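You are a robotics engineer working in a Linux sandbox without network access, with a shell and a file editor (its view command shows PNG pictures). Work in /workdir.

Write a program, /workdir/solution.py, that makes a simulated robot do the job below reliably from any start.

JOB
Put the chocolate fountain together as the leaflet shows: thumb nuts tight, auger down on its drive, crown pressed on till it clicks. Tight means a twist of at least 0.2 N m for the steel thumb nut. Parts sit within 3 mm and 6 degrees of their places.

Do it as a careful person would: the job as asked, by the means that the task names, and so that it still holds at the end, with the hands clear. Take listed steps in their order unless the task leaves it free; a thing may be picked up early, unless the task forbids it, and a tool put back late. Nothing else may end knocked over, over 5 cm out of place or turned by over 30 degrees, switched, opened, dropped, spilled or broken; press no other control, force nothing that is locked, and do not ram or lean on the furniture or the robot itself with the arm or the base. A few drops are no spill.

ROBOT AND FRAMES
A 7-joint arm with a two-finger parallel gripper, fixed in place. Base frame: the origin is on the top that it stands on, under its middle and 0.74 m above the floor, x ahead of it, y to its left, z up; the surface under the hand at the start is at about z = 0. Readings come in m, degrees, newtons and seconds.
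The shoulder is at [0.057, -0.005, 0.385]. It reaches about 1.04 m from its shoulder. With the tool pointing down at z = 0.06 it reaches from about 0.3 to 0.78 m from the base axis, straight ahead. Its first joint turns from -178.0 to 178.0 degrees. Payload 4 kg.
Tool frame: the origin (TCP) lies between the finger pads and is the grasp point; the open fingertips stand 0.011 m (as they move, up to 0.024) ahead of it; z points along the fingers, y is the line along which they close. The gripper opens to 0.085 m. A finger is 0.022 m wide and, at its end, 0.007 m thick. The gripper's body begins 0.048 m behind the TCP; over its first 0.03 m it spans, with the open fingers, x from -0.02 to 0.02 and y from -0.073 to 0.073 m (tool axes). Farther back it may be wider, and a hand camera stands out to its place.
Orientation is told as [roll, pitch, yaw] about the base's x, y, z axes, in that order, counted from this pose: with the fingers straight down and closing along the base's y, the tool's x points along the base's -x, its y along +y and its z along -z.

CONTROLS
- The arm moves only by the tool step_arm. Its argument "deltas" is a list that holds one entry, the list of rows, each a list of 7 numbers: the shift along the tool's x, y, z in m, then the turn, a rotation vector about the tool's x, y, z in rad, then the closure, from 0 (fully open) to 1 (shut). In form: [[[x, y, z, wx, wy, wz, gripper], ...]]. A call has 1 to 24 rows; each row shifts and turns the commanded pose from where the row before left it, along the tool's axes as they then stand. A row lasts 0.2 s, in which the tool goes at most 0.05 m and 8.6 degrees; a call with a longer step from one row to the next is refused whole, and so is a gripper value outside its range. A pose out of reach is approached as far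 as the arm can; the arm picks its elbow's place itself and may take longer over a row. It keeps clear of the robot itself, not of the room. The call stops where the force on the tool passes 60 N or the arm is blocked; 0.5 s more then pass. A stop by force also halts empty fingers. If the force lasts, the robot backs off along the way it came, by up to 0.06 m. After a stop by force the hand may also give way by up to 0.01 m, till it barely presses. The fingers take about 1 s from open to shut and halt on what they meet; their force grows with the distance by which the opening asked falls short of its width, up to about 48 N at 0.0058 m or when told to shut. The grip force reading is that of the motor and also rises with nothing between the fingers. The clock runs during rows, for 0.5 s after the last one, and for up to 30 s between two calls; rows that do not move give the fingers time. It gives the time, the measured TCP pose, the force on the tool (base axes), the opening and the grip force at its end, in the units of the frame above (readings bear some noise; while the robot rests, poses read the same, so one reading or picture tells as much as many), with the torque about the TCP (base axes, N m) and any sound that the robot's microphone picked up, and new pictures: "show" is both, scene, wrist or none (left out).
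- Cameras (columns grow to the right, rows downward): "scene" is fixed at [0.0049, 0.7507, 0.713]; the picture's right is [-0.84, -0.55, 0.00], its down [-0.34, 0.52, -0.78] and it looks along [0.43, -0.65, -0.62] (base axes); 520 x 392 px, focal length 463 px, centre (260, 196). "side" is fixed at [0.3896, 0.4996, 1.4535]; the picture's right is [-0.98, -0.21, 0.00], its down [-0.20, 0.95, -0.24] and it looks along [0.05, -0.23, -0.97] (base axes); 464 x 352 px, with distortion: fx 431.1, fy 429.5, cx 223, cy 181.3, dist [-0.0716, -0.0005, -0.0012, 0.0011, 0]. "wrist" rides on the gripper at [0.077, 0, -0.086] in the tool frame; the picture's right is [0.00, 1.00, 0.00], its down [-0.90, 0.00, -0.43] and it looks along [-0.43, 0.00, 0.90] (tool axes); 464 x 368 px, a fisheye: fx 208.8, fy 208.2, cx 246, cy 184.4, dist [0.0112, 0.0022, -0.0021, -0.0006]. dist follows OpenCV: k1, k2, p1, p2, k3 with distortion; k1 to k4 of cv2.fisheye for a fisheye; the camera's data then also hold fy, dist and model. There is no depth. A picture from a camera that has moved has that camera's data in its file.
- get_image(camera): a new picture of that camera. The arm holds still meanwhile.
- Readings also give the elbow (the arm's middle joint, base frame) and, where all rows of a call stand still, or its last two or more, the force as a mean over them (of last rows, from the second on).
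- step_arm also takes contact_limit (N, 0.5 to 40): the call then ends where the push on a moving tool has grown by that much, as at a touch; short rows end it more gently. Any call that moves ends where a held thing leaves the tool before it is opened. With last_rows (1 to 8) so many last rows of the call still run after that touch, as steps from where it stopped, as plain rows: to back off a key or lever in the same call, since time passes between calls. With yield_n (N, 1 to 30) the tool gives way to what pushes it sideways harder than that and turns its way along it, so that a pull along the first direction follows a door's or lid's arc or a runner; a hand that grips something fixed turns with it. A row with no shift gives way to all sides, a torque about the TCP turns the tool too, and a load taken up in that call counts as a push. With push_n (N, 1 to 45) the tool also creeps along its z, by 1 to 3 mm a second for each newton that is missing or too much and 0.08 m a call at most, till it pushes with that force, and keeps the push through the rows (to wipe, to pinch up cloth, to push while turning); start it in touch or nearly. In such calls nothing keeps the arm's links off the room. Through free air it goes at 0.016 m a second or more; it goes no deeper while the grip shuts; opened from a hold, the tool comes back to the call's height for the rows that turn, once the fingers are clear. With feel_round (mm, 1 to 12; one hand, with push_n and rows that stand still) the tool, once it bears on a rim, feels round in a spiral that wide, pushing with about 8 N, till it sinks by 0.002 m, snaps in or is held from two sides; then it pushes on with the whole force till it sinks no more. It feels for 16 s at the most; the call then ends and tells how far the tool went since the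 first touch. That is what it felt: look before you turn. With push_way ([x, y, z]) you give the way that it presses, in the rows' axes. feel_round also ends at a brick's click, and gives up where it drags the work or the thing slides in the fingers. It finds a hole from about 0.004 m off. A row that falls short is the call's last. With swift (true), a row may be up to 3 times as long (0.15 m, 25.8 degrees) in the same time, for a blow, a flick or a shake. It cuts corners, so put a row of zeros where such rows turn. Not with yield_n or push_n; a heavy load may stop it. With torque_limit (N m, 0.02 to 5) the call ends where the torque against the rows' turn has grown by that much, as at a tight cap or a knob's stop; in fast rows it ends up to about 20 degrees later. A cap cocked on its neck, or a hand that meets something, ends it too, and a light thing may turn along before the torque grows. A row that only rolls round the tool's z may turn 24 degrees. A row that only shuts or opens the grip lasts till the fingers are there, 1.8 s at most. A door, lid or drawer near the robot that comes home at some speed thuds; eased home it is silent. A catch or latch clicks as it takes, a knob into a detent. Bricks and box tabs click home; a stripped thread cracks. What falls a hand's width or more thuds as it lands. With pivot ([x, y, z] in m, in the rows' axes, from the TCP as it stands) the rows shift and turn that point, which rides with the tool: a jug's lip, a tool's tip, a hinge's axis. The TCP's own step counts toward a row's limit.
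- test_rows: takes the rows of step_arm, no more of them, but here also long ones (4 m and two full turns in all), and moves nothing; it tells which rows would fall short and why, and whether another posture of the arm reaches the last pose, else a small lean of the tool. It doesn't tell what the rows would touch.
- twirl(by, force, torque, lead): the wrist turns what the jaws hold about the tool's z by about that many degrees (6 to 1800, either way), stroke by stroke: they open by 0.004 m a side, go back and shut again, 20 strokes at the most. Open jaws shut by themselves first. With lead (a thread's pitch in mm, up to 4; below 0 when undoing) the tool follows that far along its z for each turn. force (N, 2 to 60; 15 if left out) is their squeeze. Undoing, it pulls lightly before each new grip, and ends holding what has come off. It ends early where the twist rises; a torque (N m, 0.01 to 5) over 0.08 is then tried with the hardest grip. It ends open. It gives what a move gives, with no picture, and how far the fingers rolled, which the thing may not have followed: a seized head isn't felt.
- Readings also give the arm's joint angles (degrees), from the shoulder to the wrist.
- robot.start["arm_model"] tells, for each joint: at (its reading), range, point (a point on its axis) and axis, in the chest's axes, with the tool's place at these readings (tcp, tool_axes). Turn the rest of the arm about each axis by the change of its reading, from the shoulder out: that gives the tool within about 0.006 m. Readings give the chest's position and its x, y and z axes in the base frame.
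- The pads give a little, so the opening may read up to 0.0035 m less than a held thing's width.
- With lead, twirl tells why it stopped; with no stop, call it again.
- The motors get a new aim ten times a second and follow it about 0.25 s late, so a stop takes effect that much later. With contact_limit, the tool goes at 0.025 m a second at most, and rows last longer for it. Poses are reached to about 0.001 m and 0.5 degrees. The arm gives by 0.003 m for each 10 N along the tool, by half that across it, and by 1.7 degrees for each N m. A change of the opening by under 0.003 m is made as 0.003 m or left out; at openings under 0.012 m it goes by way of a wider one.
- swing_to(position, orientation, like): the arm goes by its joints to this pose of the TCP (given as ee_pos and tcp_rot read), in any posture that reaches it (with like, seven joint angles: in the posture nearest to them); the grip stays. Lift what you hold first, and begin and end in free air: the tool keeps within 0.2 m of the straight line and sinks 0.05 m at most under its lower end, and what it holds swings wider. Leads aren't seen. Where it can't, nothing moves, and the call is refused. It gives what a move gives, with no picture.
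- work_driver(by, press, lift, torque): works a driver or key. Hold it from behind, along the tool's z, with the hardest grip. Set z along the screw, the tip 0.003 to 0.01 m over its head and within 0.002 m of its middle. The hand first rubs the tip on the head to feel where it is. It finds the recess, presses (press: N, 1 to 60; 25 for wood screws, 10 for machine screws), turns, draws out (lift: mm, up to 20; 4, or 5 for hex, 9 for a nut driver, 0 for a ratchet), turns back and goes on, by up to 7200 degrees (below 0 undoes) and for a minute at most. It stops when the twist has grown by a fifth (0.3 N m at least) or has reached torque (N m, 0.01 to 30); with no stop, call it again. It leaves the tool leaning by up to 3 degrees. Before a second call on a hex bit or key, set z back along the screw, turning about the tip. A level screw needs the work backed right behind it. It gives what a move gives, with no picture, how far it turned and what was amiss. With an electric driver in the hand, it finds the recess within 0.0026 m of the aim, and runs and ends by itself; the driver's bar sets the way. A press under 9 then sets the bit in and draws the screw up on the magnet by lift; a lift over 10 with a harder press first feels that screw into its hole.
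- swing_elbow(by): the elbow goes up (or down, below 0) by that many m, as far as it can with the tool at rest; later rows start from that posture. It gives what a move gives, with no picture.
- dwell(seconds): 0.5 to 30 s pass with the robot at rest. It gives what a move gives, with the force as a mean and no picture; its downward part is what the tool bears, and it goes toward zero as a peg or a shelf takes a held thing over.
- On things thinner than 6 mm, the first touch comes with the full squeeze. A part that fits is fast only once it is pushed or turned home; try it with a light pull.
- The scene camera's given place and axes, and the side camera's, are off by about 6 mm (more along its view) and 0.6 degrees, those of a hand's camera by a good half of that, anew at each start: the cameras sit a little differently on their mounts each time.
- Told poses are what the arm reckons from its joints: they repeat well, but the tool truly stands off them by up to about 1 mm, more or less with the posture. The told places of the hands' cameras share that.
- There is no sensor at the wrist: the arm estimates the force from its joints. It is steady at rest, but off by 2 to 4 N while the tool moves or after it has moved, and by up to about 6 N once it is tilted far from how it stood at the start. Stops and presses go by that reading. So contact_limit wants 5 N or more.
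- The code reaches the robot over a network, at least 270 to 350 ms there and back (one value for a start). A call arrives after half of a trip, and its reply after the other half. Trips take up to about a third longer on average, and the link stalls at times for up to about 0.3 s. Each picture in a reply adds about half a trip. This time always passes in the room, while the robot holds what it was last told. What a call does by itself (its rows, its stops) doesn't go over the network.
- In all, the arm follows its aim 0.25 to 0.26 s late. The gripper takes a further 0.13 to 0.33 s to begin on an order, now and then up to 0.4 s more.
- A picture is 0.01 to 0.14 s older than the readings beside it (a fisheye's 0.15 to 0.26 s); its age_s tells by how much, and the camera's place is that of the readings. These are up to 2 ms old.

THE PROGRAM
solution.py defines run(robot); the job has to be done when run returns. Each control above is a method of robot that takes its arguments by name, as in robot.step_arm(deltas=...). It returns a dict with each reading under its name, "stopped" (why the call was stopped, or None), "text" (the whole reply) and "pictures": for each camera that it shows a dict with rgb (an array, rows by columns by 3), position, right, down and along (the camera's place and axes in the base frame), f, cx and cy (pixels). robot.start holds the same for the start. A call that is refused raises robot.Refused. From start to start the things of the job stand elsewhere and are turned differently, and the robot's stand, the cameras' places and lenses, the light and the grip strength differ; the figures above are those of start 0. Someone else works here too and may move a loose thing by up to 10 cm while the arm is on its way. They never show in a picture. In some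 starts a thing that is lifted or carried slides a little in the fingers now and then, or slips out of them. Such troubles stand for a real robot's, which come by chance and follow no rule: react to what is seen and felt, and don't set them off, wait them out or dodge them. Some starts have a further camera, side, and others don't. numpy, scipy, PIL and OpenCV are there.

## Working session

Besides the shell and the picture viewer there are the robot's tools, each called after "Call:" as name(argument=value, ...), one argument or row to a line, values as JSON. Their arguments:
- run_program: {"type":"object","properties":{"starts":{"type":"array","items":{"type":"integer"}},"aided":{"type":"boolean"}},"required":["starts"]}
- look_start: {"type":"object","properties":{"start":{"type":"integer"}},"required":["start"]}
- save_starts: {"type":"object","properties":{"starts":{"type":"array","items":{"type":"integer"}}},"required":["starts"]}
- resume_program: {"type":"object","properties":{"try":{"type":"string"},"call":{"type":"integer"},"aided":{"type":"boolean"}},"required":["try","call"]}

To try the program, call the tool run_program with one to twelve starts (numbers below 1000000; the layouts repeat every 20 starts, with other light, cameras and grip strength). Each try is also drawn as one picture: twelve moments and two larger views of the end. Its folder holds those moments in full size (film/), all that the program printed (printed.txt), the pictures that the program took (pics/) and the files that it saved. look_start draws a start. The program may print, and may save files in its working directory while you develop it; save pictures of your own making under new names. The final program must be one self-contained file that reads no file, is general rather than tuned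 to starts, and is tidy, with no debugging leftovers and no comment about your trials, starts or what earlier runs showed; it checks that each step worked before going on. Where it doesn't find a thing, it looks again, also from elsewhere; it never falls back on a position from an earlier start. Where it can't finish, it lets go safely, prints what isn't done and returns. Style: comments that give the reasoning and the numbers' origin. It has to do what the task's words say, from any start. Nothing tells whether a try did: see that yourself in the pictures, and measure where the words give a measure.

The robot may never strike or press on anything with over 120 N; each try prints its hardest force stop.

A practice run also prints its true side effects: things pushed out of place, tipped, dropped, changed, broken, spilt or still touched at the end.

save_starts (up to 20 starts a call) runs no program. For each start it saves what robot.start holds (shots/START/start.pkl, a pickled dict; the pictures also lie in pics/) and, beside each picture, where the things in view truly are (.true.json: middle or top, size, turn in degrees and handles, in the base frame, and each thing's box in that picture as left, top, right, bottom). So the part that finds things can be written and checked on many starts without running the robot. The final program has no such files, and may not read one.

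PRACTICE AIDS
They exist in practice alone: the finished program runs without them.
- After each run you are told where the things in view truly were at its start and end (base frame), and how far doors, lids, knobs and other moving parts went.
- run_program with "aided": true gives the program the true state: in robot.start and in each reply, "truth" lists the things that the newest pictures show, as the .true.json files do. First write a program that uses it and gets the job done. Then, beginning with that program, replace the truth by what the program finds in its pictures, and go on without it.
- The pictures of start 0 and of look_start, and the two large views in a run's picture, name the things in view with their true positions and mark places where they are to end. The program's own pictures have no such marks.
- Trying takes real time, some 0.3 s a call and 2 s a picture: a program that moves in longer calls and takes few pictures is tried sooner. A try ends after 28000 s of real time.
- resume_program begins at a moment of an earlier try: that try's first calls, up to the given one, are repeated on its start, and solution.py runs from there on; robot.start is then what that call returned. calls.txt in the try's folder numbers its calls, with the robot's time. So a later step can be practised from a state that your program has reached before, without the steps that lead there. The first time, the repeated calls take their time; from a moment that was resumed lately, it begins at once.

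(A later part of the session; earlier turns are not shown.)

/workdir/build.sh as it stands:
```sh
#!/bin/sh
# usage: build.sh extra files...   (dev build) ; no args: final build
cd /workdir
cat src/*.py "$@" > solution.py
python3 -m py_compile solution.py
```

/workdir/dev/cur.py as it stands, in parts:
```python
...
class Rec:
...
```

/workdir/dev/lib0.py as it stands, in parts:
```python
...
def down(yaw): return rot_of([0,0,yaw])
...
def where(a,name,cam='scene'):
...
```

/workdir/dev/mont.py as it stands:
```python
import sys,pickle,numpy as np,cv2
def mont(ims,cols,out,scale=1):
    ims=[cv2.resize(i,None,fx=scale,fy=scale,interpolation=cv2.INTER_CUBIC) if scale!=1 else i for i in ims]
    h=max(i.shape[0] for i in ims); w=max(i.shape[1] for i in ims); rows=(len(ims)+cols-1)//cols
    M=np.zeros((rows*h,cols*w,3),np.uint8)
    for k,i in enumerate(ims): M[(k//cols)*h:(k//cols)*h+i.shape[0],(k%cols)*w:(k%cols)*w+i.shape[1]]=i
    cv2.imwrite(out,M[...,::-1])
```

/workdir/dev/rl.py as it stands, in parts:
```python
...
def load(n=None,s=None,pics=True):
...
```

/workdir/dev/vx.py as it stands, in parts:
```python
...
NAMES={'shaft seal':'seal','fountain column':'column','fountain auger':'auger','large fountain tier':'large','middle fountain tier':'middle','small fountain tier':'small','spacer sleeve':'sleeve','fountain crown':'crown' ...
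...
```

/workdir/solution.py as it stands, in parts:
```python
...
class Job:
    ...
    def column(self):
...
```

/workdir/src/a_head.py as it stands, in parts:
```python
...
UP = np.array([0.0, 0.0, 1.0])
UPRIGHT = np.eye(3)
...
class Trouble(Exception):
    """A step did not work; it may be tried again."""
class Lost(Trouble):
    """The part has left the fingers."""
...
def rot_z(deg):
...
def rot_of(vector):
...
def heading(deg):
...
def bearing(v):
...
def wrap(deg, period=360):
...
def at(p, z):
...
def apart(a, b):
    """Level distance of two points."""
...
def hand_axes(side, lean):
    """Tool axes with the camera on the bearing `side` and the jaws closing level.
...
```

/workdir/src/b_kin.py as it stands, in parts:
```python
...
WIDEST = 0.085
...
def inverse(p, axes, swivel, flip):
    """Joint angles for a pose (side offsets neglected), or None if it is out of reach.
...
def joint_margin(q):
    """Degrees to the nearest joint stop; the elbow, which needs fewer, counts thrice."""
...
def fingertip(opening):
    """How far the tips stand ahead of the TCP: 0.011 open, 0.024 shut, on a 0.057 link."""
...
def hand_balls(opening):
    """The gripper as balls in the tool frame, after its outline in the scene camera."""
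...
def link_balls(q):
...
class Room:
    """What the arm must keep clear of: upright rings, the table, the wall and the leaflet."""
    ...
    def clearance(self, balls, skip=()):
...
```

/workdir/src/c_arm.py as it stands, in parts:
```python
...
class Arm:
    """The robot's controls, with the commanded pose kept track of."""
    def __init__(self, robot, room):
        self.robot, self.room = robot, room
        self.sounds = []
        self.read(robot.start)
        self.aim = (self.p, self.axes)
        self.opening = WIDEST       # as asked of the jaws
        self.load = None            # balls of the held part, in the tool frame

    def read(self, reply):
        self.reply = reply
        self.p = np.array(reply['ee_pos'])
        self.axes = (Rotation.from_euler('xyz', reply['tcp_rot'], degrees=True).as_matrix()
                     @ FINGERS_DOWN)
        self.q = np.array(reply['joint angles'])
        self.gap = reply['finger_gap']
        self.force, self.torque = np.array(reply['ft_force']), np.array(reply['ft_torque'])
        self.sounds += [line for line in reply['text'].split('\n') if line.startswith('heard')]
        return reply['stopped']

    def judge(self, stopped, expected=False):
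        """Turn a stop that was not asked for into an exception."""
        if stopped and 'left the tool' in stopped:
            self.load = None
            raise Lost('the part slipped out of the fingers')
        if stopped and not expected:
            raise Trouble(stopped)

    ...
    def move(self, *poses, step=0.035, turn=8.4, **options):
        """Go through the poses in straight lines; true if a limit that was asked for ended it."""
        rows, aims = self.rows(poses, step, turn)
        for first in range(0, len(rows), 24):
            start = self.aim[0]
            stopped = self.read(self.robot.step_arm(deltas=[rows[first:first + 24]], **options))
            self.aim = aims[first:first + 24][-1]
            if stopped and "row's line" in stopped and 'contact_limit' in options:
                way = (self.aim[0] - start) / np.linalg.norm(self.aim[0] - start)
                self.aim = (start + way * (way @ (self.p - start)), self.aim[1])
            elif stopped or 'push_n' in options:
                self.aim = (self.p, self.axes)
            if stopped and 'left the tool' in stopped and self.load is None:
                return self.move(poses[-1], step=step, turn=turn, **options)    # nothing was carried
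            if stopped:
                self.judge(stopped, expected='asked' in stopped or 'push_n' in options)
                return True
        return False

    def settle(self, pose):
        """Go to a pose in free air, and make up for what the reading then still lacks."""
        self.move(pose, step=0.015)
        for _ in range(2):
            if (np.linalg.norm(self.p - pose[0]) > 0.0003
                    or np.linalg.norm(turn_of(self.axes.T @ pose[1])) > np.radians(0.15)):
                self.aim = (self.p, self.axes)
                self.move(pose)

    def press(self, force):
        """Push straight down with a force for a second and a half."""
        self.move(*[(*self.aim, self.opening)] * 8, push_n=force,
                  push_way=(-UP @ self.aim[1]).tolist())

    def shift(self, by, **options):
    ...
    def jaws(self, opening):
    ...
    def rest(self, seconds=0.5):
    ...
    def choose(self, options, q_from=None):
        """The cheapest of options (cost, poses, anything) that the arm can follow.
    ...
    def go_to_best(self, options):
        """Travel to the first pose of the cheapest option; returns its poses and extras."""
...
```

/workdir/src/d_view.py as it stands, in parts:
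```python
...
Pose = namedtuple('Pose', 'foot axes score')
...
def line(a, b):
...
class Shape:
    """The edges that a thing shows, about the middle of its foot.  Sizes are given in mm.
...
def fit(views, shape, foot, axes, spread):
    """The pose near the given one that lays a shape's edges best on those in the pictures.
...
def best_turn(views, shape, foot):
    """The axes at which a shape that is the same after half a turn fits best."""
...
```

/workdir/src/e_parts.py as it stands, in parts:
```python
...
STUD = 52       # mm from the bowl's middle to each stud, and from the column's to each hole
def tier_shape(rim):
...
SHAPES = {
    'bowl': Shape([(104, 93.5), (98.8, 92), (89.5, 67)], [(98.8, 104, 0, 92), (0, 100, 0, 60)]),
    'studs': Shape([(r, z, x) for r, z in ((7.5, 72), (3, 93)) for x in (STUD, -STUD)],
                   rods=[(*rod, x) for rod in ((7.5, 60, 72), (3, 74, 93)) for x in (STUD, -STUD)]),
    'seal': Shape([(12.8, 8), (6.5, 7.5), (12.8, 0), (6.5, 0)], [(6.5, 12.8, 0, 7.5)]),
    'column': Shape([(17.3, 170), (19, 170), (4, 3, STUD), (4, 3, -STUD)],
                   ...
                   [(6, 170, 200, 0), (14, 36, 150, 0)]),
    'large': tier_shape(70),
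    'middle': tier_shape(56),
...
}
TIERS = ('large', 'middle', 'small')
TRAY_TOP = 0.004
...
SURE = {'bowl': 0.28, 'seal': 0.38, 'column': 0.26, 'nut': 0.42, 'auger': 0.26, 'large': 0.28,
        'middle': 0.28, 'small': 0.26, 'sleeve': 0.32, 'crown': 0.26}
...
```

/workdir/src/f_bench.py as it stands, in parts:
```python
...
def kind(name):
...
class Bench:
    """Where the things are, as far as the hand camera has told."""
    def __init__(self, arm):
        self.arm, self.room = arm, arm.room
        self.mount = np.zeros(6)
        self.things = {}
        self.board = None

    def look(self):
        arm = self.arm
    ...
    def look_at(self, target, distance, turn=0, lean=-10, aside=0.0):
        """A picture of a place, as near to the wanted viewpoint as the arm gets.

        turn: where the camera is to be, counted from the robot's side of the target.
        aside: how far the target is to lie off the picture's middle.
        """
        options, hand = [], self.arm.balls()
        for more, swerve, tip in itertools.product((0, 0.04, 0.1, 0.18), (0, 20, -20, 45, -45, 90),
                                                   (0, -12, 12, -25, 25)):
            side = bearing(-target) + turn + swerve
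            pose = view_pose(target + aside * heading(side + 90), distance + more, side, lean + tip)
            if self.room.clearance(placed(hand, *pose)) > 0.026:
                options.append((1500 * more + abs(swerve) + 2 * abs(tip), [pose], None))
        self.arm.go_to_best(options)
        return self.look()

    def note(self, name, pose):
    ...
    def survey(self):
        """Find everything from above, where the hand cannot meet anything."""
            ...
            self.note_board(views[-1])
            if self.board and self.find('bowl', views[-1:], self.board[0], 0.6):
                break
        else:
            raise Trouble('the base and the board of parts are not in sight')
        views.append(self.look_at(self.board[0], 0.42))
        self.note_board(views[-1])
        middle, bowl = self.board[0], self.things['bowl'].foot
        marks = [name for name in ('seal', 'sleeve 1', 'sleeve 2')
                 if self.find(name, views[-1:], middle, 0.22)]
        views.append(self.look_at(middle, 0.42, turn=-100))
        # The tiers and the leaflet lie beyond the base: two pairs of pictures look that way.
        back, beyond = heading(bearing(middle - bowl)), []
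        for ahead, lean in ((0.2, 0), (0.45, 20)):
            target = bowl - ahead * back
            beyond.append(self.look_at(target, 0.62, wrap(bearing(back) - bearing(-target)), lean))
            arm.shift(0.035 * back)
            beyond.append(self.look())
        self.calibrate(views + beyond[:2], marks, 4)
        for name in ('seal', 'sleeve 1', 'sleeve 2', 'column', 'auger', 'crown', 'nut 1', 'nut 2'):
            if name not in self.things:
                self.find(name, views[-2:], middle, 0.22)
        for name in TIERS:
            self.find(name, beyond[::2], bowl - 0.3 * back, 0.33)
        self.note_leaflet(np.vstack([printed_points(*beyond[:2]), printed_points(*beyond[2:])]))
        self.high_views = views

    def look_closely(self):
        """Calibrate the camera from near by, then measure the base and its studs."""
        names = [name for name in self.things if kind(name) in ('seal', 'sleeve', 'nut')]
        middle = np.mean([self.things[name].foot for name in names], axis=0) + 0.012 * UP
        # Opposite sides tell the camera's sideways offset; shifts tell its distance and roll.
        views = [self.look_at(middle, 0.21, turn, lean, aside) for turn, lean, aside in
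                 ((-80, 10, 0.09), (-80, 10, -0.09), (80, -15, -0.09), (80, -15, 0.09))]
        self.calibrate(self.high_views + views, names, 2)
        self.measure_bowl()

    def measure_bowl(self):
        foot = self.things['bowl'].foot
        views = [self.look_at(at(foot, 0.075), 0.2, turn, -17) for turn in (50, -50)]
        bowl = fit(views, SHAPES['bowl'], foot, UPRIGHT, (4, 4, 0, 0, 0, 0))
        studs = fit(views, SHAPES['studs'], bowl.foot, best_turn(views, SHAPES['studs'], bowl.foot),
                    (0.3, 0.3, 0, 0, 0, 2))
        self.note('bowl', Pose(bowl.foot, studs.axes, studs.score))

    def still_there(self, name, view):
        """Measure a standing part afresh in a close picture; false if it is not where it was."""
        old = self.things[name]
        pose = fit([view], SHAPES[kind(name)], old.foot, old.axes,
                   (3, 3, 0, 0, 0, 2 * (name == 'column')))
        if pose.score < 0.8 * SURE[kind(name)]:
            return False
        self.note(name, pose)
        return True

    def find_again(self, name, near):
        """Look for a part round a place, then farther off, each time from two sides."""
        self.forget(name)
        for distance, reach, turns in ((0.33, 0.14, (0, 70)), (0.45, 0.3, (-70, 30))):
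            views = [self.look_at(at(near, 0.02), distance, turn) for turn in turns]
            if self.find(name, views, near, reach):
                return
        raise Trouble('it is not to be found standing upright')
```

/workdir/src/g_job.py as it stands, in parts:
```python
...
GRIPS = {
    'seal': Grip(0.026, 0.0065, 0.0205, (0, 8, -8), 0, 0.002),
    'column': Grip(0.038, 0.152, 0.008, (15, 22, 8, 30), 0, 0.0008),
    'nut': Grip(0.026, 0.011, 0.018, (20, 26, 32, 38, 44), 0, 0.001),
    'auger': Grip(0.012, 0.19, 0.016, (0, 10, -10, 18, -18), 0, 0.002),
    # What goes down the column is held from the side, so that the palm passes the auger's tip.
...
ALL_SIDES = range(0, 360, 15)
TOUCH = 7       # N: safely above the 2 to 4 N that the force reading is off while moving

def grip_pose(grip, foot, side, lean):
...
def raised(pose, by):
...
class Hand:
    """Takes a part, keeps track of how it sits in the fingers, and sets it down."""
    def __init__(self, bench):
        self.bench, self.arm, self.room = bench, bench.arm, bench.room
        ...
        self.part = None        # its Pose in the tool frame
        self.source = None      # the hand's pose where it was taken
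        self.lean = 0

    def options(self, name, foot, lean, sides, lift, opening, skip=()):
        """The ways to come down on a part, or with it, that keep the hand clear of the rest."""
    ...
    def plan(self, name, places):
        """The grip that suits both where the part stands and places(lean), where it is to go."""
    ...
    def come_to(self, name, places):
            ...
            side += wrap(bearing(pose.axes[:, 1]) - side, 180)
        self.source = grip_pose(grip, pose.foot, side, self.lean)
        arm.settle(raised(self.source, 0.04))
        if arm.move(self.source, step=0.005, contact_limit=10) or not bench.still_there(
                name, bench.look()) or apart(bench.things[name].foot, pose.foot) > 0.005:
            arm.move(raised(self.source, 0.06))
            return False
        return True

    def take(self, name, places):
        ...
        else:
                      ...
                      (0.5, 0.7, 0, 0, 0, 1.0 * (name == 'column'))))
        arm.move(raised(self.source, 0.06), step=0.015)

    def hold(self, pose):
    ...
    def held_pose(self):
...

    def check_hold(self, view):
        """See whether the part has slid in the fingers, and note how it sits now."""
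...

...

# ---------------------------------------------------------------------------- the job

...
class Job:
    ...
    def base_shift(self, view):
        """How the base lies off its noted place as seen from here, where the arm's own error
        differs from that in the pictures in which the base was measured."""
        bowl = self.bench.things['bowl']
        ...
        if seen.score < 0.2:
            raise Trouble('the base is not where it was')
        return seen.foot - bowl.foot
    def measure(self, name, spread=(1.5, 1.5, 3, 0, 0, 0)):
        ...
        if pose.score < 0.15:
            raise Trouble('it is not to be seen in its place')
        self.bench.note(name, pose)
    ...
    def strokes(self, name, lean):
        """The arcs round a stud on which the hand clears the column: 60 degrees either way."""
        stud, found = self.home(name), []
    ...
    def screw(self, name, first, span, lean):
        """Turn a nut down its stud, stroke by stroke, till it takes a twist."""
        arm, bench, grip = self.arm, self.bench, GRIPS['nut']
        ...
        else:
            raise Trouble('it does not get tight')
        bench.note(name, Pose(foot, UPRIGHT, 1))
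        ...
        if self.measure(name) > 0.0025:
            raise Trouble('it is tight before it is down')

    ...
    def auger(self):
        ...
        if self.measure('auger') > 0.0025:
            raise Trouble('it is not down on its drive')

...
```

```bash
cd /workdir && python3 - <<'E'
import re
s=open('src/c_arm.py').read()
a=s.index('    def settle(self, pose):'); b=s.index('    def press(self, force):')
s=s[:a]+s[b:]
s=s.replace("""        self.sounds += [line for line in reply['text'].split('\\n') if line.startswith('heard')]
""","""        self.snapped |= 'heard: snap' in reply['text']
""").replace("        self.sounds = []\n","        self.snapped = False        # whether a snap has been heard\n")
s=s.replace("""                return self.move(poses[-1], step=step, turn=turn, **options)    # nothing was carried
""","""                # Nothing was carried: the fingers have only come off something.
                return self.move(poses[-1], step=step, turn=turn, **options)
""")
s=s.replace("""            self.load = None
            raise Lost(""","""            raise Lost(""")
open('src/c_arm.py','w').write(s)

s=open('src/e_parts.py').read()
s=s.replace("""    'large': tier_shape(70),""","""    'tip': Shape([(6, 200)], [(0, 6, 0, 200)], [(6, 178, 200, 0)]),
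    'large': tier_shape(70),""")
open('src/e_parts.py','w').write(s)

s=open('src/f_bench.py').read()
s=s.replace("1500 * more + abs(swerve) + 2 * abs(tip)","1500 * more + 3 * abs(swerve) + 2 * abs(tip)")
a=s.index('    def measure_bowl(self):'); b=s.index('    def still_there(')
s=s[:a]+'''    def measure_base(self, bare):
        """Measure the base from opposite sides, so that errors of the camera's mount cancel.

        Its turn shows by the studs while it is bare, and later by the column's foot.
        """
        for _ in range(2):
            old = self.things['bowl']
            views = [self.look_at(at(old.foot, 0.075), 0.2 if bare else 0.3, turn, -17)
                     for turn in (70, -70)]
            bowl = fit(views, SHAPES['bowl'], old.foot, UPRIGHT, (4, 4, 0, 0, 0, 0))
            if bowl.score > SURE['bowl']:
                break
            self.find_again('bowl', old.foot)
        else:
            raise Trouble('the base cannot be measured')
        shape, foot = SHAPES['studs' if bare else 'column'], at(bowl.foot, 0 if bare else 0.072)
        axes = fit(views, shape, foot, best_turn(views, shape, foot), (0.3, 0.3, 0, 0, 0, 2)).axes
        # The studs keep their order.
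        turn = wrap(bearing(axes[:, 0]) - bearing(old.axes[:, 0]), 180)
        DBG('base moved',fm(1000*(bowl.foot-old.foot)[:2]),'turn %.1f'%turn,'%.2f'%bowl.score)
        self.note('bowl', bowl._replace(axes=rot_z(turn) @ old.axes))

'''+s[b:]
s=s.replace('''        """Calibrate the camera from near by, then measure the base and its studs."""''','''        """Calibrate the camera from near by."""''').replace("        self.measure_bowl()\n","")
s=s.replace("""        self.high_views = views
""","""        self.high_views = views
        for name in SMALL_PARTS + TIERS:
            if name not in self.things:
                self.find_again(name, bowl - 0.3 * back if name in TIERS else middle)
        del self.room.blocks['unknown']
""").replace("""for name in ('seal', 'sleeve 1', 'sleeve 2', 'column', 'auger', 'crown', 'nut 1', 'nut 2'):""","for name in SMALL_PARTS:")
s=s.replace("raise Trouble('it is not to be found standing upright')","raise Trouble(f'the {kind(name)} is not to be found')")
s=s.replace("        self.board = None\n","        self.board = None\n        self.high_views = []\n")
open('src/f_bench.py','w').write(s)
s=open('src/e_parts.py').read()
s=s.replace("TIERS = (","SMALL_PARTS = ('seal', 'sleeve 1', 'sleeve 2', 'column', 'auger', 'crown', 'nut 1', 'nut 2')\nTIERS = (")
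open('src/e_parts.py','w').write(s)

s=open('src/g_job.py').read()
s=s[:s.index("# ---------------------------------------------------------------------------- the job")]
s=s.replace("arm.settle(raised(self.source, 0.04))","arm.move(raised(self.source, 0.04))")
a=s.index("    def check_hold(self, view):")
s=s[:a]+'''    def holds(self):
        return bool(self.name) and abs(self.arm.gap - GRIPS[kind(self.name)].width) < 0.006

    def check_hold(self, view):
        """See whether the part has slid in the fingers, and note how it sits now."""
        name, old, grip = self.name, self.held_pose(), GRIPS[kind(self.name)]
        if not self.holds():
            raise Lost('the jaws are empty')
        # Its own x runs from pad to pad: it can sink, and pivot about that line.  One picture
        # tells distance poorly, so a shift along the line of sight is read as sinking.
        pivot, spin = {'auger': (0.5, 0), 'column': (1.5, 2)}.get(name, (2, 0))
        new = fit([view], SHAPES[kind(name)], old.foot, old.axes, (0.5, 0.3, 3, pivot, 0.2, spin))
        if new.score < 0.7 * old.score:
            wide = fit([view], SHAPES[kind(name)], old.foot, old.axes, (0.7, 3, 6, 7, 0.5, spin))
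            new = wide if wide.score > new.score + 0.05 else new
        holes = np.array([[side * STUD / 1000 * (name == 'column'), 0, grip.mouth]
                          for side in (1, -1)])
        shifts = new.foot - old.foot + holes @ (new.axes - old.axes).T
        tilt = np.degrees(np.linalg.norm(np.cross(old.axes[:, 2], new.axes[:, 2])))
        DBG('hold',name,fm(1000*shifts.mean(0)@old.axes),'%.1f'%(1000*np.hypot(*shifts.T[:2]).max()),'tilt %.1f'%tilt,'s %.2f/%.2f'%(new.score,old.score))
        if new.score > 0.2 and (np.hypot(*shifts.T[:2]).max() > grip.play
                                or abs(shifts[0, 2]) > 0.003 or tilt > 5):
            self.hold(new._replace(score=old.score))

    def pose_for(self, foot, yaw=None):
        """The hand's nearest pose that has the part upright with its foot at a place."""
        axes = self.arm.aim[1]
        axes = rot_of(np.cross(axes @ self.part.axes[:, 2], UP)) @ axes
        if yaw is not None:
            axes = rot_z(wrap(yaw - bearing(axes @ self.part.axes[:, 0]), 180)) @ axes
        return foot - axes @ self.part.foot, axes

    def sink(self, place, z, step, limit, yaw=None):
        """Lower the part toward a height till it meets something; the height that it got to."""
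        self.arm.move(self.pose_for(at(place, z), yaw), step=step, contact_limit=limit)
        return self.held_pose().foot[2]

    def enter(self, place, rim, past, yaw):
        """Start the part on its mate; where it is stopped, try round about.  Returns where.

        rim: height of its foot when it meets its mate.  past: a height that shows it is on.
        """
        play = GRIPS[kind(self.name)].play
        offsets = [np.zeros(3)] + [2 * play * ring * heading(a + 30 * ring) for ring in (1, 2)
                                   for a in (0, 180, 60, 240, 120, 300)]
        for offset in offsets:
            self.sink(place + offset, rim + 0.008, 0.005, SLIDE, yaw)
            self.check_hold(self.bench.look())
            self.sink(place + offset, rim + 0.006, 0.005, SLIDE, yaw)
            stop = self.sink(place + offset, past - 0.004, 0.002, TOUCH, yaw)
            DBG('enter',self.name,fm(1000*offset[:2]),'stop %.1f'%(1000*stop),fm(self.arm.force))
            if stop < past:
                return place + offset
            self.arm.shift(max(rim + 0.006 - stop, 0.004) * UP, step=0.004)
        raise Trouble('it does not go onto its place')

    def set_down(self, place, early=0.004):
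        """Lower the part till it bears on its place, which may be up to `early` higher."""
        stop = self.held_pose().foot[2]
        for _ in range(4):          # rubbing on the way down can end a move as a touch does
            if stop > place[2] + early + 0.006:
                stop = self.sink(place, place[2] + early + 0.003, 0.005, SLIDE)
        for _ in range(3):
            stop = self.sink(place, place[2] - 0.010, 0.002, TOUCH)
            DBG('down',self.name,'stop %.1f'%(1000*(stop-place[2])),fm(self.arm.force))
            if stop < place[2] + early:
                break
        if not place[2] - 0.008 < stop < place[2] + early + 0.004:
            raise Trouble('it does not come to rest at the right height')

    def let_go(self):
        """Open the jaws; the part is noted where they leave it."""
        arm, name, pose = self.arm, self.name, self.held_pose()
        self.name, arm.load = None, None
        arm.jaws(min(GRIPS[kind(name)].width + 0.016, WIDEST))
        self.bench.note(name, pose._replace(axes=rot_z(bearing(pose.axes[:, 0]))))

    def withdraw(self):
        arm = self.arm
        back = arm.aim[0] - 0.03 * arm.aim[1][:, 2]
        arm.move((back, arm.aim[1]), (back + 0.03 * UP, arm.aim[1]), step=0.015)

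    def put_back(self):
        """Return the held part to where it was taken."""
        foot, pose = self.source
        self.arm.go_to_best([(0, [raised(pose, 0.06), pose], None)])
        self.check_hold(self.bench.look())
        self.set_down(foot, 0.018)
        self.let_go()


'''
s=s.replace("TOUCH = 7       # N: safely above the 2 to 4 N that the force reading is off while moving",
"""# Limits in N for a light touch and for a long slide: the force reading is off by 2 to 4 N while
# the arm moves, and by up to 6 N over a long way.
TOUCH, SLIDE = 7, 12""")
s=s.replace("self.source = None      # the hand's pose where it was taken","self.source = None      # where it stood, and the hand's pose there")
s=s.replace("""        self.source = grip_pose(grip, pose.foot, side, self.lean)
        arm.move(raised(self.source, 0.04))
        if arm.move(self.source, step=0.005, contact_limit=10) or not bench.still_there(
                name, bench.look()) or apart(bench.things[name].foot, pose.foot) > 0.005:
            arm.move(raised(self.source, 0.06))
            return False
        return True
""","""        goal = grip_pose(grip, pose.foot, side, self.lean)
        self.source = (pose.foot, goal)
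        arm.move(raised(goal, 0.04))
        if arm.move(goal, step=0.005, contact_limit=10) or not bench.still_there(
                name, bench.look()) or apart(bench.things[name].foot, pose.foot) > 0.005:
            arm.move(raised(goal, 0.06))
            return False
        return True
""").replace("arm.move(raised(self.source, 0.06), step=0.015)","arm.shift(0.06 * UP, step=0.015)")
open('src/g_hand.py','w').write(s)
import os; os.remove('src/g_job.py')
E
cat > src/h_job.py <<'E'
# ---------------------------------------------------------------------------- the job

# The leaflet's order.  Heights of a part's foot: in the finished fountain, where it meets the rim
# of its mate, where it is surely past that rim, and where it may rest when it is first set down.
Seat = namedtuple('Seat', 'home rim past rest')
SEATS = {
    'seal': Seat(0.060, 0.080, 0.078, 0.077),
    'column': Seat(0.072, 0.093, 0.083, 0.076),
    'nut 1': Seat(0.0755, 0.093, 0.086, 0.086),
    'nut 2': Seat(0.0755, 0.093, 0.086, 0.086),
    'auger': Seat(0.068, 0.242, 0.232, 0.081),
    'large': Seat(0.100, 0.2175, 0.208, 0.104),
    'sleeve 1': Seat(0.142, 0.242, 0.233, 0.146),
    'middle': Seat(0.143, 0.2175, 0.208, 0.147),
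    'sleeve 2': Seat(0.185, 0.242, 0.233, 0.189),
    'small': Seat(0.186, 0.2175, 0.208, 0.190),
    'crown': Seat(0.232, 0.242, 0.238, 0.237),
}
AUGER_TOP = 0.268
PITCH = 0.00125
NUT_LOOSE, NUT_SHUT = 0.036, 0.018      # openings between strokes and during them


class Job:
    def __init__(self, robot):
        self.arm = Arm(robot, Room())
        self.bench = Bench(self.arm)
        self.hand = Hand(self.bench)
        self.done = []
        self.correction = np.zeros(3)   # where the column was felt, from the base's middle

    def prepare(self):
        self.bench.survey()
        self.bench.look_closely()
        self.measure_base()

    def measure_base(self):
        bench = self.bench
        bench.measure_base(bare='column' not in self.done)
        for name in self.done:
            bench.note(name, Pose(self.home(name), bench.things['bowl'].axes, 1))

    def home(self, name):
        bowl = self.bench.things['bowl']
        side = {'nut 1': 1, 'nut 2': -1}.get(name, 0)
        return at(bowl.foot + side * STUD / 1000 * bowl.axes[:, 0], SEATS[name].home)

    def strokes(self, name, lean):
        """The arcs round a stud on which the hand clears the column: 60 degrees either way."""
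        stud, found = self.home(name), []
        outward = bearing(stud - self.bench.things['bowl'].foot)
        for span in (90, 45):               # multiples of the 45 degrees between the nut's flats
            for first in range(span - 60, 61, 15):
                sides = [outward + first - span * share for share in (0, 0.5, 1)]
                poses = [grip_pose(GRIPS['nut'], stud, side, lean) for side in sides]
                cost = 2.5 * (90 - span) + 0.5 * max(abs(first), abs(first - span))
                found.append((cost, [raised(poses[0], 0.06)] + poses, (sides[0], span, lean)))
        return found

    def ways_home(self, name, lean):
        """The ways in which the hand can come down with a part on its home."""
        if kind(name) == 'nut':
            return self.strokes(name, lean)
        seat, across = SEATS[name], bearing(self.bench.things['bowl'].axes[:, 1])
        top = AUGER_TOP if 'auger' in self.done else seat.rim
        skip = {'seal': ('bowl',), 'auger': ('column',), 'crown': ('column', 'auger')}
        return self.hand.options(name, self.home(name), lean,
                                 (across, across + 180) if name == 'column' else ALL_SIDES,
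                                 top + 0.03 - seat.home,
                                 min(GRIPS[kind(name)].width + 0.016, WIDEST), skip.get(name, ()))

    def base_shift(self, view):
        """How the base lies off its noted place as seen from here, where the arm's own error
        differs from that in the pictures in which the base was measured."""
        bowl = self.bench.things['bowl']
        seen = fit([view], SHAPES['bowl'], bowl.foot, UPRIGHT, (1.5, 1.5, 0, 0, 0, 0))
        DBG('base',fm(1000*(seen.foot-bowl.foot)[:2]),'%.2f'%seen.score)
        if seen.score < 0.2:
            raise Trouble('the base is not where it was')
        return seen.foot - bowl.foot

    def place(self, name):
        """Fetch a part, start it on its mate, lower it till it bears and let go."""
        hand, seat = self.hand, SEATS[name]
        hand.take(name, lambda lean: self.ways_home(name, lean))
        self.arm.go_to_best(self.ways_home(name, hand.lean))
        view = self.bench.look()
        hand.check_hold(view)
        in_bowl = kind(name) in ('seal', 'column', 'nut')
        aim = self.home(name) + (self.base_shift(view) if in_bowl else self.correction)
        yaw = bearing(self.bench.things['bowl'].axes[:, 0]) if name == 'column' else None
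        aim = hand.enter(aim, seat.rim, seat.past, yaw)
        if not in_bowl and name != 'auger':
            self.correction = (self.correction + aim - self.home(name)) / 2
        hand.set_down(aim, seat.rest - seat.home)
        hand.let_go()
        hand.withdraw()

    def seen_home(self, name, views, height):
        """A part's pose at about this height on its mate, or None if it does not show there."""
        shape, bowl = SHAPES['tip' if name == 'auger' else kind(name)], self.bench.things['bowl']
        pose = fit(views, shape, at(self.home(name), height), bowl.axes,
                   (1.5, 1.5, 4, 0, 0, name == 'column'))
        DBG('seen',name,fm(1000*(pose.foot-self.home(name))),'%.2f'%pose.score)
        return pose if pose.score > 0.2 else None

    def height(self, name):
        """How far above its home a part stands, by two pictures from where the hand has left it."""
        arm, bench = self.arm, self.bench
        views = [bench.look()]
        arm.shift(0.03 * UP + 0.05 * arm.aim[1][:, 1])
        pose = self.seen_home(name, views + [bench.look()], bench.things[name].foot[2])
        if not pose:
            raise Trouble('it is not to be seen in its place')
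        bench.note(name, pose)
        return pose.foot[2] - SEATS[name].home

    def press_home(self, name, opening, face, is_home):
        """Press on a part's face with the fingertips astride the shaft, harder and harder.

        is_home is asked after each push, with the height that is left.
        """
        arm = self.arm
        end = self.home(name) + self.correction + (face + fingertip(opening)) * UP
        arm.jaws(opening)
        (_, pose), _ = arm.go_to_best([(0, [(end + h * UP, hand_axes(side, 0)) for h in (0.05, 0)],
                                       None) for side in ALL_SIDES])
        arm.move(raised(pose, 0.022), step=0.005, contact_limit=SLIDE)
        arm.move(raised(pose, -0.005), step=0.002, contact_limit=TOUCH)
        pressed = False
        for force in (14, 20, 26, 32, 38, 45):
            arm.press(force)
            DBG('press',force,'%.1f'%(1000*(arm.p[2]-end[2])),fm(arm.force),arm.gap,arm.snapped)
            pressed = is_home(arm.p[2] - end[2])
            if pressed:
                break
        arm.move(raised(pose, 0.06), step=0.012)
        arm.jaws(0.05)      # out of the camera's way
        if not pressed:
            raise Trouble('it does not go home')

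    def takes_twist(self, foot):
        """Twist the nut on by 6 degrees and see how much torque goes when the jaws open, twice.

        The reading scatters by 0.08 N m; the jaws pass on about 0.5 before they ride over the
        nut's corners, so they cannot harm the thread.
        """
        arm, turn = self.arm, rot_z(-6)
        for _ in range(2):
            p, axes = arm.aim
            arm.move((p, axes, NUT_SHUT), (foot + turn @ (p - foot), turn @ axes))
            arm.rest()
            loaded = arm.torque[2]
            gap=arm.gap
            arm.jaws(NUT_LOOSE)
            arm.rest()
            DBG('twist','%.2f'%(loaded-arm.torque[2]),gap)
            if loaded - arm.torque[2] < 0.28:
                return False
        return True

    def measure_nut(self, name, views):
        foot = self.bench.things[name].foot
        pose = fit(views, SHAPES['nut'], foot, UPRIGHT, (1.5, 1.5, 2, 0, 0, 0))
        DBG('nut',fm(1000*(pose.foot-foot)),'z %.1f'%(1000*pose.foot[2]),'%.2f'%pose.score,fm(self.arm.force))
        if pose.score < 0.25:
            raise Trouble('it is not on its stud')
        self.bench.note(name, pose)

    def screw(self, name):
        """Turn a nut down its stud, stroke by stroke, till it takes a twist."""
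        arm, bench = self.arm, self.bench
        arm.jaws(NUT_LOOSE)
        _, (first, span, lean) = arm.go_to_best(
            [(cost + lean, poses, stroke) for lean in GRIPS['nut'].leans
             for cost, poses, stroke in self.strokes(name, lean)])

        def hand_at(turned):
            foot = bench.things[name].foot - turned / 360 * PITCH * UP
            return grip_pose(GRIPS['nut'], foot, first - turned, lean)

        def arc(start, end):
            return [hand_at(a) for a in np.linspace(start, end, int(abs(end - start) / 8.3) + 2)[1:]]

        if arm.move(hand_at(0), step=0.005, contact_limit=SLIDE):
            raise Trouble('the jaws do not get round it')
        back = []
        for stroke in range(12 * 360 // span):          # the thread has six and a half turns
            arm.move(*back, hand_at(0), (*hand_at(0), NUT_SHUT), turn=8.5)
            views = [bench.look()] if stroke % 6 == 0 else []
            stopped = arm.move(*arc(0, span), turn=8.5, torque_limit=0.4)
            turned = wrap(first - bearing(np.cross(UP, arm.aim[1][:, 1])))
            if stopped: DBG('stop',stroke,'%.0f'%turned)
            if stopped and turned < span - 12 and self.takes_twist(bench.things[name].foot):
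                break
            if views and not stopped:
                self.measure_nut(name, views + [bench.look()])
            else:
                z = max(bench.things[name].foot[2] - turned / 360 * PITCH, SEATS[name].home)
                bench.note(name, Pose(at(bench.things[name].foot, z), UPRIGHT, 1))
            turned = wrap(first - bearing(np.cross(UP, arm.aim[1][:, 1])))
            back = [(*arm.aim, NUT_LOOSE), *arc(turned, 0)]
        else:
            raise Trouble('it does not get tight')
        arm.move(*arc(turned + 12, 0), turn=8.5)
        views = [bench.look()]
        arm.move(*arc(0, span), turn=8.5)
        self.measure_nut(name, views + [bench.look()])
        self.hand.withdraw()
        if bench.things[name].foot[2] > SEATS[name].home + 0.002:
            raise Trouble('it is tight before it is down')

    def seat_auger(self):
        """Its socket slips onto the square drive unless the corners meet: then it is turned on."""
        arm, grip = self.arm, GRIPS['auger']
        for _ in range(4):
            if self.height('auger') < 0.004:        # on top of the drive it stands 9 mm high
                return
            foot = at(self.home('auger'), self.bench.things['auger'].foot[2])
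            turns = [[grip_pose(grip, foot, side + a, 0) for a in (0, 20, 40)] for side in ALL_SIDES]
            (_, *turn), _ = arm.go_to_best([(0, [raised(t[0], 0.05), *t], None) for t in turns])
            if not arm.move(turn[0], step=0.005, contact_limit=SLIDE):
                arm.move((*turn[0], 0), *turn[1:], (*turn[-1], grip.width + 0.016))
            self.hand.withdraw()
        raise Trouble('it is not down on its drive')

    def fasten(self, name):
        """Do what a part needs once it sits on its mate, and see that it is home."""
        if kind(name) == 'nut':
            return self.screw(name)
        if name == 'auger':
            return self.seat_auger()
        if name == 'seal':          # a push fit on the drive, down to the bowl's floor
            self.press_home(name, 0.016, 0.008, lambda left: left < 0.0007)
        if name == 'crown':
            self.press_home(name, 0.021, 0.014, lambda left: self.arm.snapped)
        if name in ('seal', 'crown'):
            self.bench.note(name, Pose(self.home(name), UPRIGHT, 1))
        if self.height(name) > 0.004:
            raise Trouble('it is not down in its place')

    def free_hand(self):
        """After a failed step: set down what is held, and draw the open hand back."""
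        arm, hand = self.arm, self.hand
        arm.aim = (arm.p, arm.axes)
        if hand.holds():
            try:
                hand.put_back()
            except Trouble as trouble:
                print(f'while putting it back: {trouble}')
                arm.aim = (arm.p, arm.axes)
        if hand.name:
            hand.let_go()
        else:
            arm.jaws(min(arm.gap + 0.012, WIDEST))
        hand.withdraw()

    def locate(self, name):
        """Find a part after a failed step; true if it sits on its mate."""
        bench, seat = self.bench, SEATS[name]
        last = bench.things[name].foot if name in bench.things else bench.board[0]
        if apart(last, bench.things['bowl'].foot) < 0.1:
            self.measure_base()
            home = self.home(name)
            side = bearing(home - bench.things['bowl'].foot) - bearing(-home)
            views = [bench.look_at(home, 0.18, wrap(side) * (kind(name) == 'nut') + turn)
                     for turn in (40, -40)]
            pose = self.seen_home(name, views, (seat.home + seat.rest) / 2)
            if pose and pose.foot[2] < seat.rest + 0.002:
                bench.note(name, pose)
                return True
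        bench.find_again(name, last)
        return False

    def fit_part(self, name):
        placed = False
        for tries_left in (3, 2, 1, 0):
            try:
                if name == 'auger' and not placed:
                    self.measure_base()     # tightening the nuts may have shifted it
                if not placed:
                    self.arm.snapped = False
                    self.place(name)
                self.fasten(name)
                self.done.append(name)
                return
            except Trouble as trouble:
                print(f'{name}: {trouble}')
                DBG('TROUBLE',trouble)
                if not tries_left:
                    raise
                self.free_hand()
                if not isinstance(trouble, Lost):
                    self.measure_base()
                placed = self.locate(name)


def run(robot):
    job = Job(robot)
    try:
        job.prepare()
        for name in SEATS:
            job.fit_part(name)
    except Trouble as trouble:
        print(f'Stopped: {trouble}.  Not fitted:',
              ', '.join(name for name in SEATS if name not in job.done))
        try:
            job.free_hand()
        except Trouble as trouble:
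            print(f'The hand could not draw back: {trouble}')
    else:
        print('The fountain is put together.')
E
cat > dev/r.py <<'E'


def fm(a): return '['+' '.join('%.1f'%x for x in np.ravel(a))+']'
R=[None]
def DBG(*a):
    with open('dbg.txt','a') as f: print(R[0].n,*a,file=f)
_run=run; _fit=Job.fit_part
def _fit2(self,name):
    R[0].tag=name; DBG('==',name,self.arm.reply['clock']); b=self.bench
    with open('state.pkl','ab') as f: pickle.dump((R[0].n,name,{k:tuple(v) for k,v in b.things.items()},b.mount,b.room.rings,b.room.blocks,b.board,list(self.done),self.correction),f)
    _fit(self,name)
Job.fit_part=_fit2
def run(robot):
    R[0]=Rec(robot); _run(R[0])
E
cat > dev/plan1.py <<'E'
exec(open('/workdir/dev/vx.py').read())
def DBG(*a): pass
def truth(s):
    T={}
    for f in glob.glob(f'/workdir/shots/{s}/pics/*.true.json'):
        d=json.load(open(f)); d=d['things'] if isinstance(d,dict) else d
        for t in d:
            if t['name'] in NAMES: T[(NAMES[t['name']],tuple(t['centre']))]=t
    return T
class Fake:
    def __init__(s,n): s.start=pickle.load(open(f'/workdir/shots/{n}/start.pkl','rb')); s.start.setdefault('stopped',None); s.start.setdefault('text','')
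def setup(s):
    j=Job(Fake(s)); b=j.bench; cnt={}
    for (k,c),t in truth(s).items():
        if k in('nut','sleeve'): cnt[k]=cnt.get(k,0)+1; n=f'{k} {cnt[k]}'
        else: n=k
        if k in SHAPES and not t['tilt']: b.note(n,Pose(at(c,t['foot_top_z'][0]),rot_z(t['yaw']),1))
        if k=='leaflet': b.room.rings['leaflet']=[(*(np.array(c)+rot_z(t['yaw'])@[x,y,0])[:2],0,.03,0,.285-abs(y)*2.4) for x in np.linspace(-.2,.2,9) for y in(-.08,-.04,0,.04,.08)]
    m=np.mean([b.things[n].foot for n in b.things if kind(n) in('sleeve','crown','seal')],0); b.board=(at(m,.02),UPRIGHT,np.array([.2,.2]))
    return j
if __name__=='__main__':
  import time
  for s in map(int,sys.argv[1:]):
    j=setup(s); b=j.bench; out=[]; t0=time.time()
    for name in SEATS:
        if name in b.things:
            try:
                cost,qs,poses,lean=j.hand.plan(name,lambda lean:j.ways_home(name,lean))
                pl=j.arm.choose(j.ways_home(name,lean),qs[0]); j.arm.q=pl[1][0]
                out.append(f'{name[:3]}:{lean}/{cost:.0f}/{pl[0]:.0f}'+(f'/s{pl[3][1]}' if kind(name)=='nut' else ''))
            except Trouble as e: out.append(name.upper()+':FAIL')
        else: out.append(name+':none')
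        j.done.append(name); b.note(name,Pose(j.home(name),b.things['bowl'].axes,1))
    print(s,' '.join(out),'%.0fs'%(time.time()-t0),flush=True)
E
python3 dev/plan1.py 0 1 2 3 4 5 6 7 8 9 > /tmp/p1.txt & python3 dev/plan1.py 10 11 12 13 14 15 16 17 18 19 > /tmp/p2.txt; wait; cat /tmp/p1.txt /tmp/p2.txt
```

```text
0 sea:0/46/27 col:15/75/32 nut:20/22/95/s90 nut:20/33/86/s90 aug:0/41/44 lar:-62/63/46 sle:-56/24/27 mid:-54/22/28 sle:-56/27/27 sma:-42/39/32 cro:0/68/31 6s
1 sea:0/45/26 column:none nut 1:none nut:20/51/77/s90 aug:0/74/45 lar:-62/36/41 sle:-56/50/33 mid:-54/16/33 sle:-56/42/34 sma:-42/20/25 cro:0/55/27 5s
2 sea:0/28/31 col:15/65/27 nut:20/22/61/s90 NUT 2:FAIL aug:0/30/28 lar:-62/55/46 sle:-56/44/42 mid:-54/20/43 sle:-56/43/42 sma:-42/26/39 cro:0/57/28 5s
3 sea:0/20/12 col:15/62/24 nut:20/19/80/s90 nut:20/29/75/s90 aug:0/38/37 lar:-62/71/40 sle:-56/49/32 mid:-54/15/30 sle:-56/40/32 sma:-42/21/23 cro:0/48/25 5s
4 sea:0/14/14 col:15/59/27 nut:20/20/68/s90 nut:20/29/61/s90 aug:0/39/51 lar:-62/68/36 sle:-56/21/24 mid:-54/20/26 sle:-56/23/23 sma:-42/30/28 cro:0/63/28 5s
5 sea:0/25/12 col:15/63/24 nut:20/17/70/s90 nut:20/22/74/s90 aug:0/24/36 lar:-62/46/41 sle:-56/79/45 mid:-54/21/34 sle:-56/41/33 sma:-42/30/30 cro:0/51/26 5s
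6 sea:0/24/11 col:15/62/26 nut:20/18/59/s90 nut:20/18/117/s90 aug:10/31/34 lar:-58/38/42 sle:-56/77/29 mid:-54/23/34 sle:-56/82/29 sma:-42/26/26 cro:0/65/26 6s
7 sea:0/26/12 col:15/58/30 nut:20/18/49/s90 nut:20/23/94/s90 aug:10/32/39 lar:-62/77/27 sle:-56/50/26 mid:-54/51/41 sle:-56/26/23 sma:-42/21/25 cro:0/60/27 6s
8 sea:0/22/12 col:15/65/24 nut:20/18/74/s90 nut:20/25/69/s90 aug:0/39/32 lar:-62/71/37 sle:-56/52/23 mid:-54/19/23 sle:-45/30/21 sma:-42/26/28 cro:0/42/67 5s
9 sea:0/42/18 col:15/52/26 nut:20/21/54/s90 nut:20/26/70/s90 aug:0/29/40 lar:-62/72/32 sle:-56/36/26 mid:-54/27/23 sle:-45/27/27 sma:-42/29/30 cro:0/39/71 6s
10 sea:0/42/24 col:15/50/30 nut:20/22/58/s90 NUT 2:FAIL aug:0/31/38 lar:-62/67/45 sle:-56/50/41 mid:-54/23/34 sle:-56/44/37 sma:-42/20/26 cro:0/54/29 5s
11 sea:0/15/12 col:15/43/26 nut:20/24/42/s90 nut:20/29/97/s90 aug:10/61/39 lar:-62/66/35 sle:-56/35/24 mid:-54/22/27 sle:-56/25/23 sma:-42/43/32 cro:0/73/30 5s
12 sea:0/15/12 col:15/43/28 nut:20/18/65/s90 nut:26/51/52/s90 aug:10/39/47 lar:-62/66/35 sle:-56/67/25 mid:-54/22/28 sle:-56/25/22 sma:-42/47/40 cro:8/33/26 5s
13 sea:0/35/28 col:15/57/22 nut:20/23/176/s45 nut:20/27/68/s90 aug:10/37/41 lar:-58/42/56 sle:-56/72/39 mid:-54/32/45 sle:-56/85/28 sma:-42/28/31 cro:0/72/30 7s
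14 sea:0/31/12 col:15/60/25 nut:20/20/42/s90 nut:20/22/111/s90 aug:0/48/36 lar:-62/71/46 sle:-56/39/25 mid:-54/21/23 sle:-52/49/21 sma:-42/27/29 cro:0/36/71 7s
15 sea:0/39/21 col:22/64/27 nut:20/20/196/s45 nut:20/27/71/s90 aug:10/38/48 lar:-58/41/47 sle:-56/72/36 mid:-54/23/37 sle:-56/85/27 sma:-42/24/28 cro:0/78/30 7s
16 sea:0/37/16 col:15/64/26 nut:20/18/61/s90 nut:20/18/72/s90 aug:0/29/42 lar:-62/50/31 sle:-45/48/30 mid:-54/27/26 sle:-56/43/31 sma:-42/28/28 cro:0/52/26 4s
17 sea:0/26/17 col:15/62/28 nut:20/22/62/s90 nut:20/26/70/s90 aug:0/38/38 lar:-62/49/41 sle:-56/41/33 mid:-54/18/32 sle:-56/44/36 sma:-42/23/26 cro:0/59/31 5s
18 sea:0/20/12 col:15/57/25 nut:20/18/60/s90 nut:20/18/91/s90 aug:0/46/35 lar:-62/71/42 sle:-56/39/23 mid:-54/20/24 sle:-52/48/21 sma:-42/26/29 cro:0/43/67 5s
19 sea:0/54/22 col:22/65/29 nut:20/22/46/s90 nut:20/26/143/s90 aug:10/56/41 lar:-62/74/34 sle:-56/37/29 mid:-54/22/23 sle:-45/32/31 sma:-42/30/31 cro:0/44/62 8s
```

```bash
cd /workdir
cat > dev/plan2.py <<'E'
exec(open('/workdir/dev/plan1.py').read().split("if __name__")[0])
for s in (2,10):
    j=setup(s); b=j.bench
    b.note('column',Pose(j.home('column'),b.things['bowl'].axes,1))
    stud=j.home('nut 2'); out=bearing(stud-b.things['bowl'].foot); print(s,stud,out)
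    sides=range(-105,106,15); print('   ',' '.join('%9d'%a for a in sides))
    for lean in (8,12,16,20,26,32,38,44,50):
        row=[]
        for a in sides:
            P=grip_pose(GRIPS['nut'],stud,out+a,lean); best=-99
            for sw in (0,15,-15,30,-30,50,-50):
                for fl in(1,-1):
                    q=inverse(*P,sw,fl)
                    if q is not None and j.arm.room.clearance(link_balls(q))>.03: best=max(best,joint_margin(q))
            g=j.arm.room.clearance(placed(hand_balls(.036),*P),('nut 2',))
            row.append('%4.0f/%4.1f'%(best,1000*g))
        print('%3d'%lean,' '.join(row))
E
python3 dev/plan2.py
```

```text
2 [0.34287776 0.07759433 0.0755    ] -134.0
         -105       -90       -75       -60       -45       -30       -15         0        15        30        45        60        75        90       105
  8   23/-8.2   17/-7.0   11/-7.0    7/-0.6    4/-0.2    3/-3.4    4/-4.0    7/-4.0   12/-4.0   17/-3.4   24/-0.2   30/-0.6   36/-7.0   42/-7.0   47/-8.2
 12   22/-6.8   13/-7.0    4/-7.0   -3/ 2.6   -8/ 0.7   -9/-4.0   -8/-3.1   -3/-1.4    5/-3.1   13/-4.0   23/ 0.7   33/ 2.6   42/-7.0   50/-7.0   56/-6.8
 16   22/-6.8    9/-7.0   -3/-6.1  -13/ 5.1  -20/ 4.1  -22/ 2.8  -19/ 5.1  -12/ 6.9   -2/ 5.1   10/ 2.8   23/ 4.1   36/ 5.1   47/-6.1   58/-7.0   66/-6.8
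 20   23/-6.7    7/-6.7   -9/-3.0  -22/ 4.5  -32/ 5.4  -35/ 5.7  -31/ 6.1  -21/ 6.6   -8/ 6.1    8/ 5.7   24/ 5.4   39/ 4.5   54/-3.0   66/-6.7   77/-6.7
 26   25/-7.0    5/-7.0  -15/ 1.5  -35/ 4.7  -49/ 5.6  -55/ 5.9  -48/ 6.3  -33/ 6.7  -14/ 6.3    7/ 5.9   27/ 5.6   47/ 4.7   64/ 1.5   79/-7.0   75/-7.0
 32   30/-7.0    6/-6.6  -19/ 4.8  -44/ 4.9  -99/ 5.9  -99/ 6.1  -99/ 6.5  -42/ 7.0  -17/ 6.5    8/ 6.1   32/ 5.9   55/ 4.9   75/ 4.8   74/-6.6   68/-7.0
 38   37/-6.3    9/-2.6  -19/ 5.2  -50/ 5.2  -99/-0.3  -99/-18.6  -99/ 2.9  -47/ 7.2  -17/ 6.8   12/ 6.5   39/ 6.2   64/ 5.2   74/ 5.2   67/-2.6   60/-6.3
 44   44/-7.0   15/ 1.3  -16/ 5.7  -50/ 5.7  -99/-18.1  -99/-44.5  -99/-13.8  -47/ 7.6  -13/ 7.2   18/ 6.8   47/ 6.6   71/ 5.7   69/ 5.7   61/ 1.3   53/-7.0
 50   54/-7.0   22/ 3.2  -10/ 6.3  -45/ 6.3  -99/-30.2  -99/-50.0  -99/-24.9  -41/ 8.0   -7/ 7.6   25/ 7.3   56/ 7.1   67/ 6.3   62/ 6.3   55/ 3.2   46/-7.0
10 [ 0.36707126 -0.12027853  0.0755    ] 177.0
         -105       -90       -75       -60       -45       -30       -15         0        15        30        45        60        75        90       105
  8   48/-8.2   42/-7.0   36/-7.0   30/-0.6   26/-0.2   24/-3.4   23/-4.0   25/-4.0   28/-4.0   32/-3.4   38/-0.2   45/-0.6   51/-7.0   57/-7.0   63/-8.2
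 12   50/-6.8   40/-7.0   30/-7.0   22/ 2.6   16/ 0.7   12/-4.0   11/-3.1   13/-1.4   18/-3.1   26/-4.0   34/ 0.7   44/ 2.6   54/-7.0   63/-7.0   71/-6.8
 16   52/-6.8   39/-7.0   26/-6.1   14/ 5.1    5/ 4.1   -0/ 2.8   -2/ 5.1    2/ 6.9    9/ 5.1   19/ 2.8   32/ 4.1   44/ 5.1   57/-6.1   69/-7.0   80/-6.8
 20   54/-6.7   38/-6.7   22/-3.0    8/ 4.5   -4/ 5.4  -12/ 5.7  -14/ 6.1   -9/ 6.6    1/ 6.1   14/ 5.7   30/ 5.4   46/ 4.5   61/-3.0   76/-6.7   80/-6.7
 26   60/-7.0   40/-7.0   19/ 1.5   -1/ 4.7  -18/ 5.6  -29/ 5.9  -32/ 6.3  -25/ 6.7  -11/ 6.3    8/ 5.9   28/ 5.6   49/ 4.7   68/ 1.5   79/-7.0   75/-7.0
 32   67/-7.0   43/-6.6   18/ 4.8   -6/ 4.9  -29/ 5.9  -45/ 6.1  -50/ 6.5  -39/ 7.0  -19/ 6.5    4/ 6.1   29/ 5.9   54/ 4.9   77/ 4.8   76/-6.6   68/-7.0
 38   74/-6.3   48/-2.6   19/ 5.2   -9/ 5.2  -37/ 6.2  -60/ 6.5  -99/ 6.8  -50/ 7.2  -25/ 6.8    4/ 6.5   32/ 6.2   60/ 5.2   74/ 5.2   70/-2.6   61/-6.3
 44   71/-7.0   54/ 1.3   23/ 5.7   -9/ 5.7  -40/ 6.6  -99/ 6.0  -99/-6.8  -99/ 7.6  -26/ 7.2    6/ 6.8   37/ 6.6   68/ 5.7   70/ 5.7   64/ 1.3   55/-7.0
 50   67/-7.0   62/ 3.2   29/ 6.3   -5/ 6.3  -39/ 7.1  -99/-12.2  -99/-29.6  -99/ 8.0  -24/ 7.6   10/ 7.3   44/ 7.1   68/ 6.3   67/ 6.3   59/ 3.2   49/-7.0
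```

```bash
cd /workdir && python3 - <<'E'
s=open('src/h_job.py').read()
s=s.replace('''        """The arcs round a stud on which the hand clears the column: 60 degrees either way."""
        stud, found = self.home(name), []
        outward = bearing(stud - self.bench.things['bowl'].foot)
        for span in (90, 45):               # multiples of the 45 degrees between the nut's flats
            for first in range(span - 60, 61, 15):
''','''        """The arcs round a stud on which the hand, leaning outward, clears the column."""
        stud, found = self.home(name), []
        outward = bearing(stud - self.bench.things['bowl'].foot)
        free = max(60, lean + 38)           # either way; this leaves 4 mm to the column
        for span in (90, 45):               # multiples of the 45 degrees between the nut's flats
            for first in np.linspace(span - free, free, 5):
''')
open('src/h_job.py','w').write(s)
E
python3 dev/plan1.py 2 10 13 15 19 && ./build.sh dev/hook.py dev/r.py && python3 -m pyflakes solution.py 2>/dev/null | head
```

```text
2 sea:0/28/31 col:15/65/27 nut:20/22/61/s90 nut:44/38/183/s45 aug:0/49/28 lar:-66/72/42 sle:-56/50/25 mid:-54/21/26 sle:-45/42/26 sma:-42/29/33 cro:0/40/67 5s
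10 sea:0/42/24 col:15/50/30 nut:20/22/58/s90 nut:44/31/229/s45 aug:0/50/30 lar:-62/66/53 sle:-56/63/37 mid:-54/38/35 sle:-56/82/28 sma:-42/19/24 cro:8/77/31 6s
13 sea:0/35/28 col:15/57/22 nut:20/23/178/s45 nut:20/28/63/s90 aug:10/37/41 lar:-58/42/56 sle:-56/72/39 mid:-54/32/45 sle:-56/85/28 sma:-42/28/31 cro:0/72/30 7s
15 sea:0/39/21 col:22/64/27 nut:20/20/196/s45 nut:20/27/71/s90 aug:10/38/48 lar:-58/41/47 sle:-56/72/36 mid:-54/23/37 sle:-56/85/27 sma:-42/24/28 cro:0/78/30 6s
19 sea:0/54/22 col:22/65/29 nut:20/22/46/s90 nut:20/26/143/s90 aug:10/56/41 lar:-62/74/34 sle:-56/37/29 mid:-54/22/23 sle:-45/32/31 sma:-42/30/31 cro:0/44/62 8s
```

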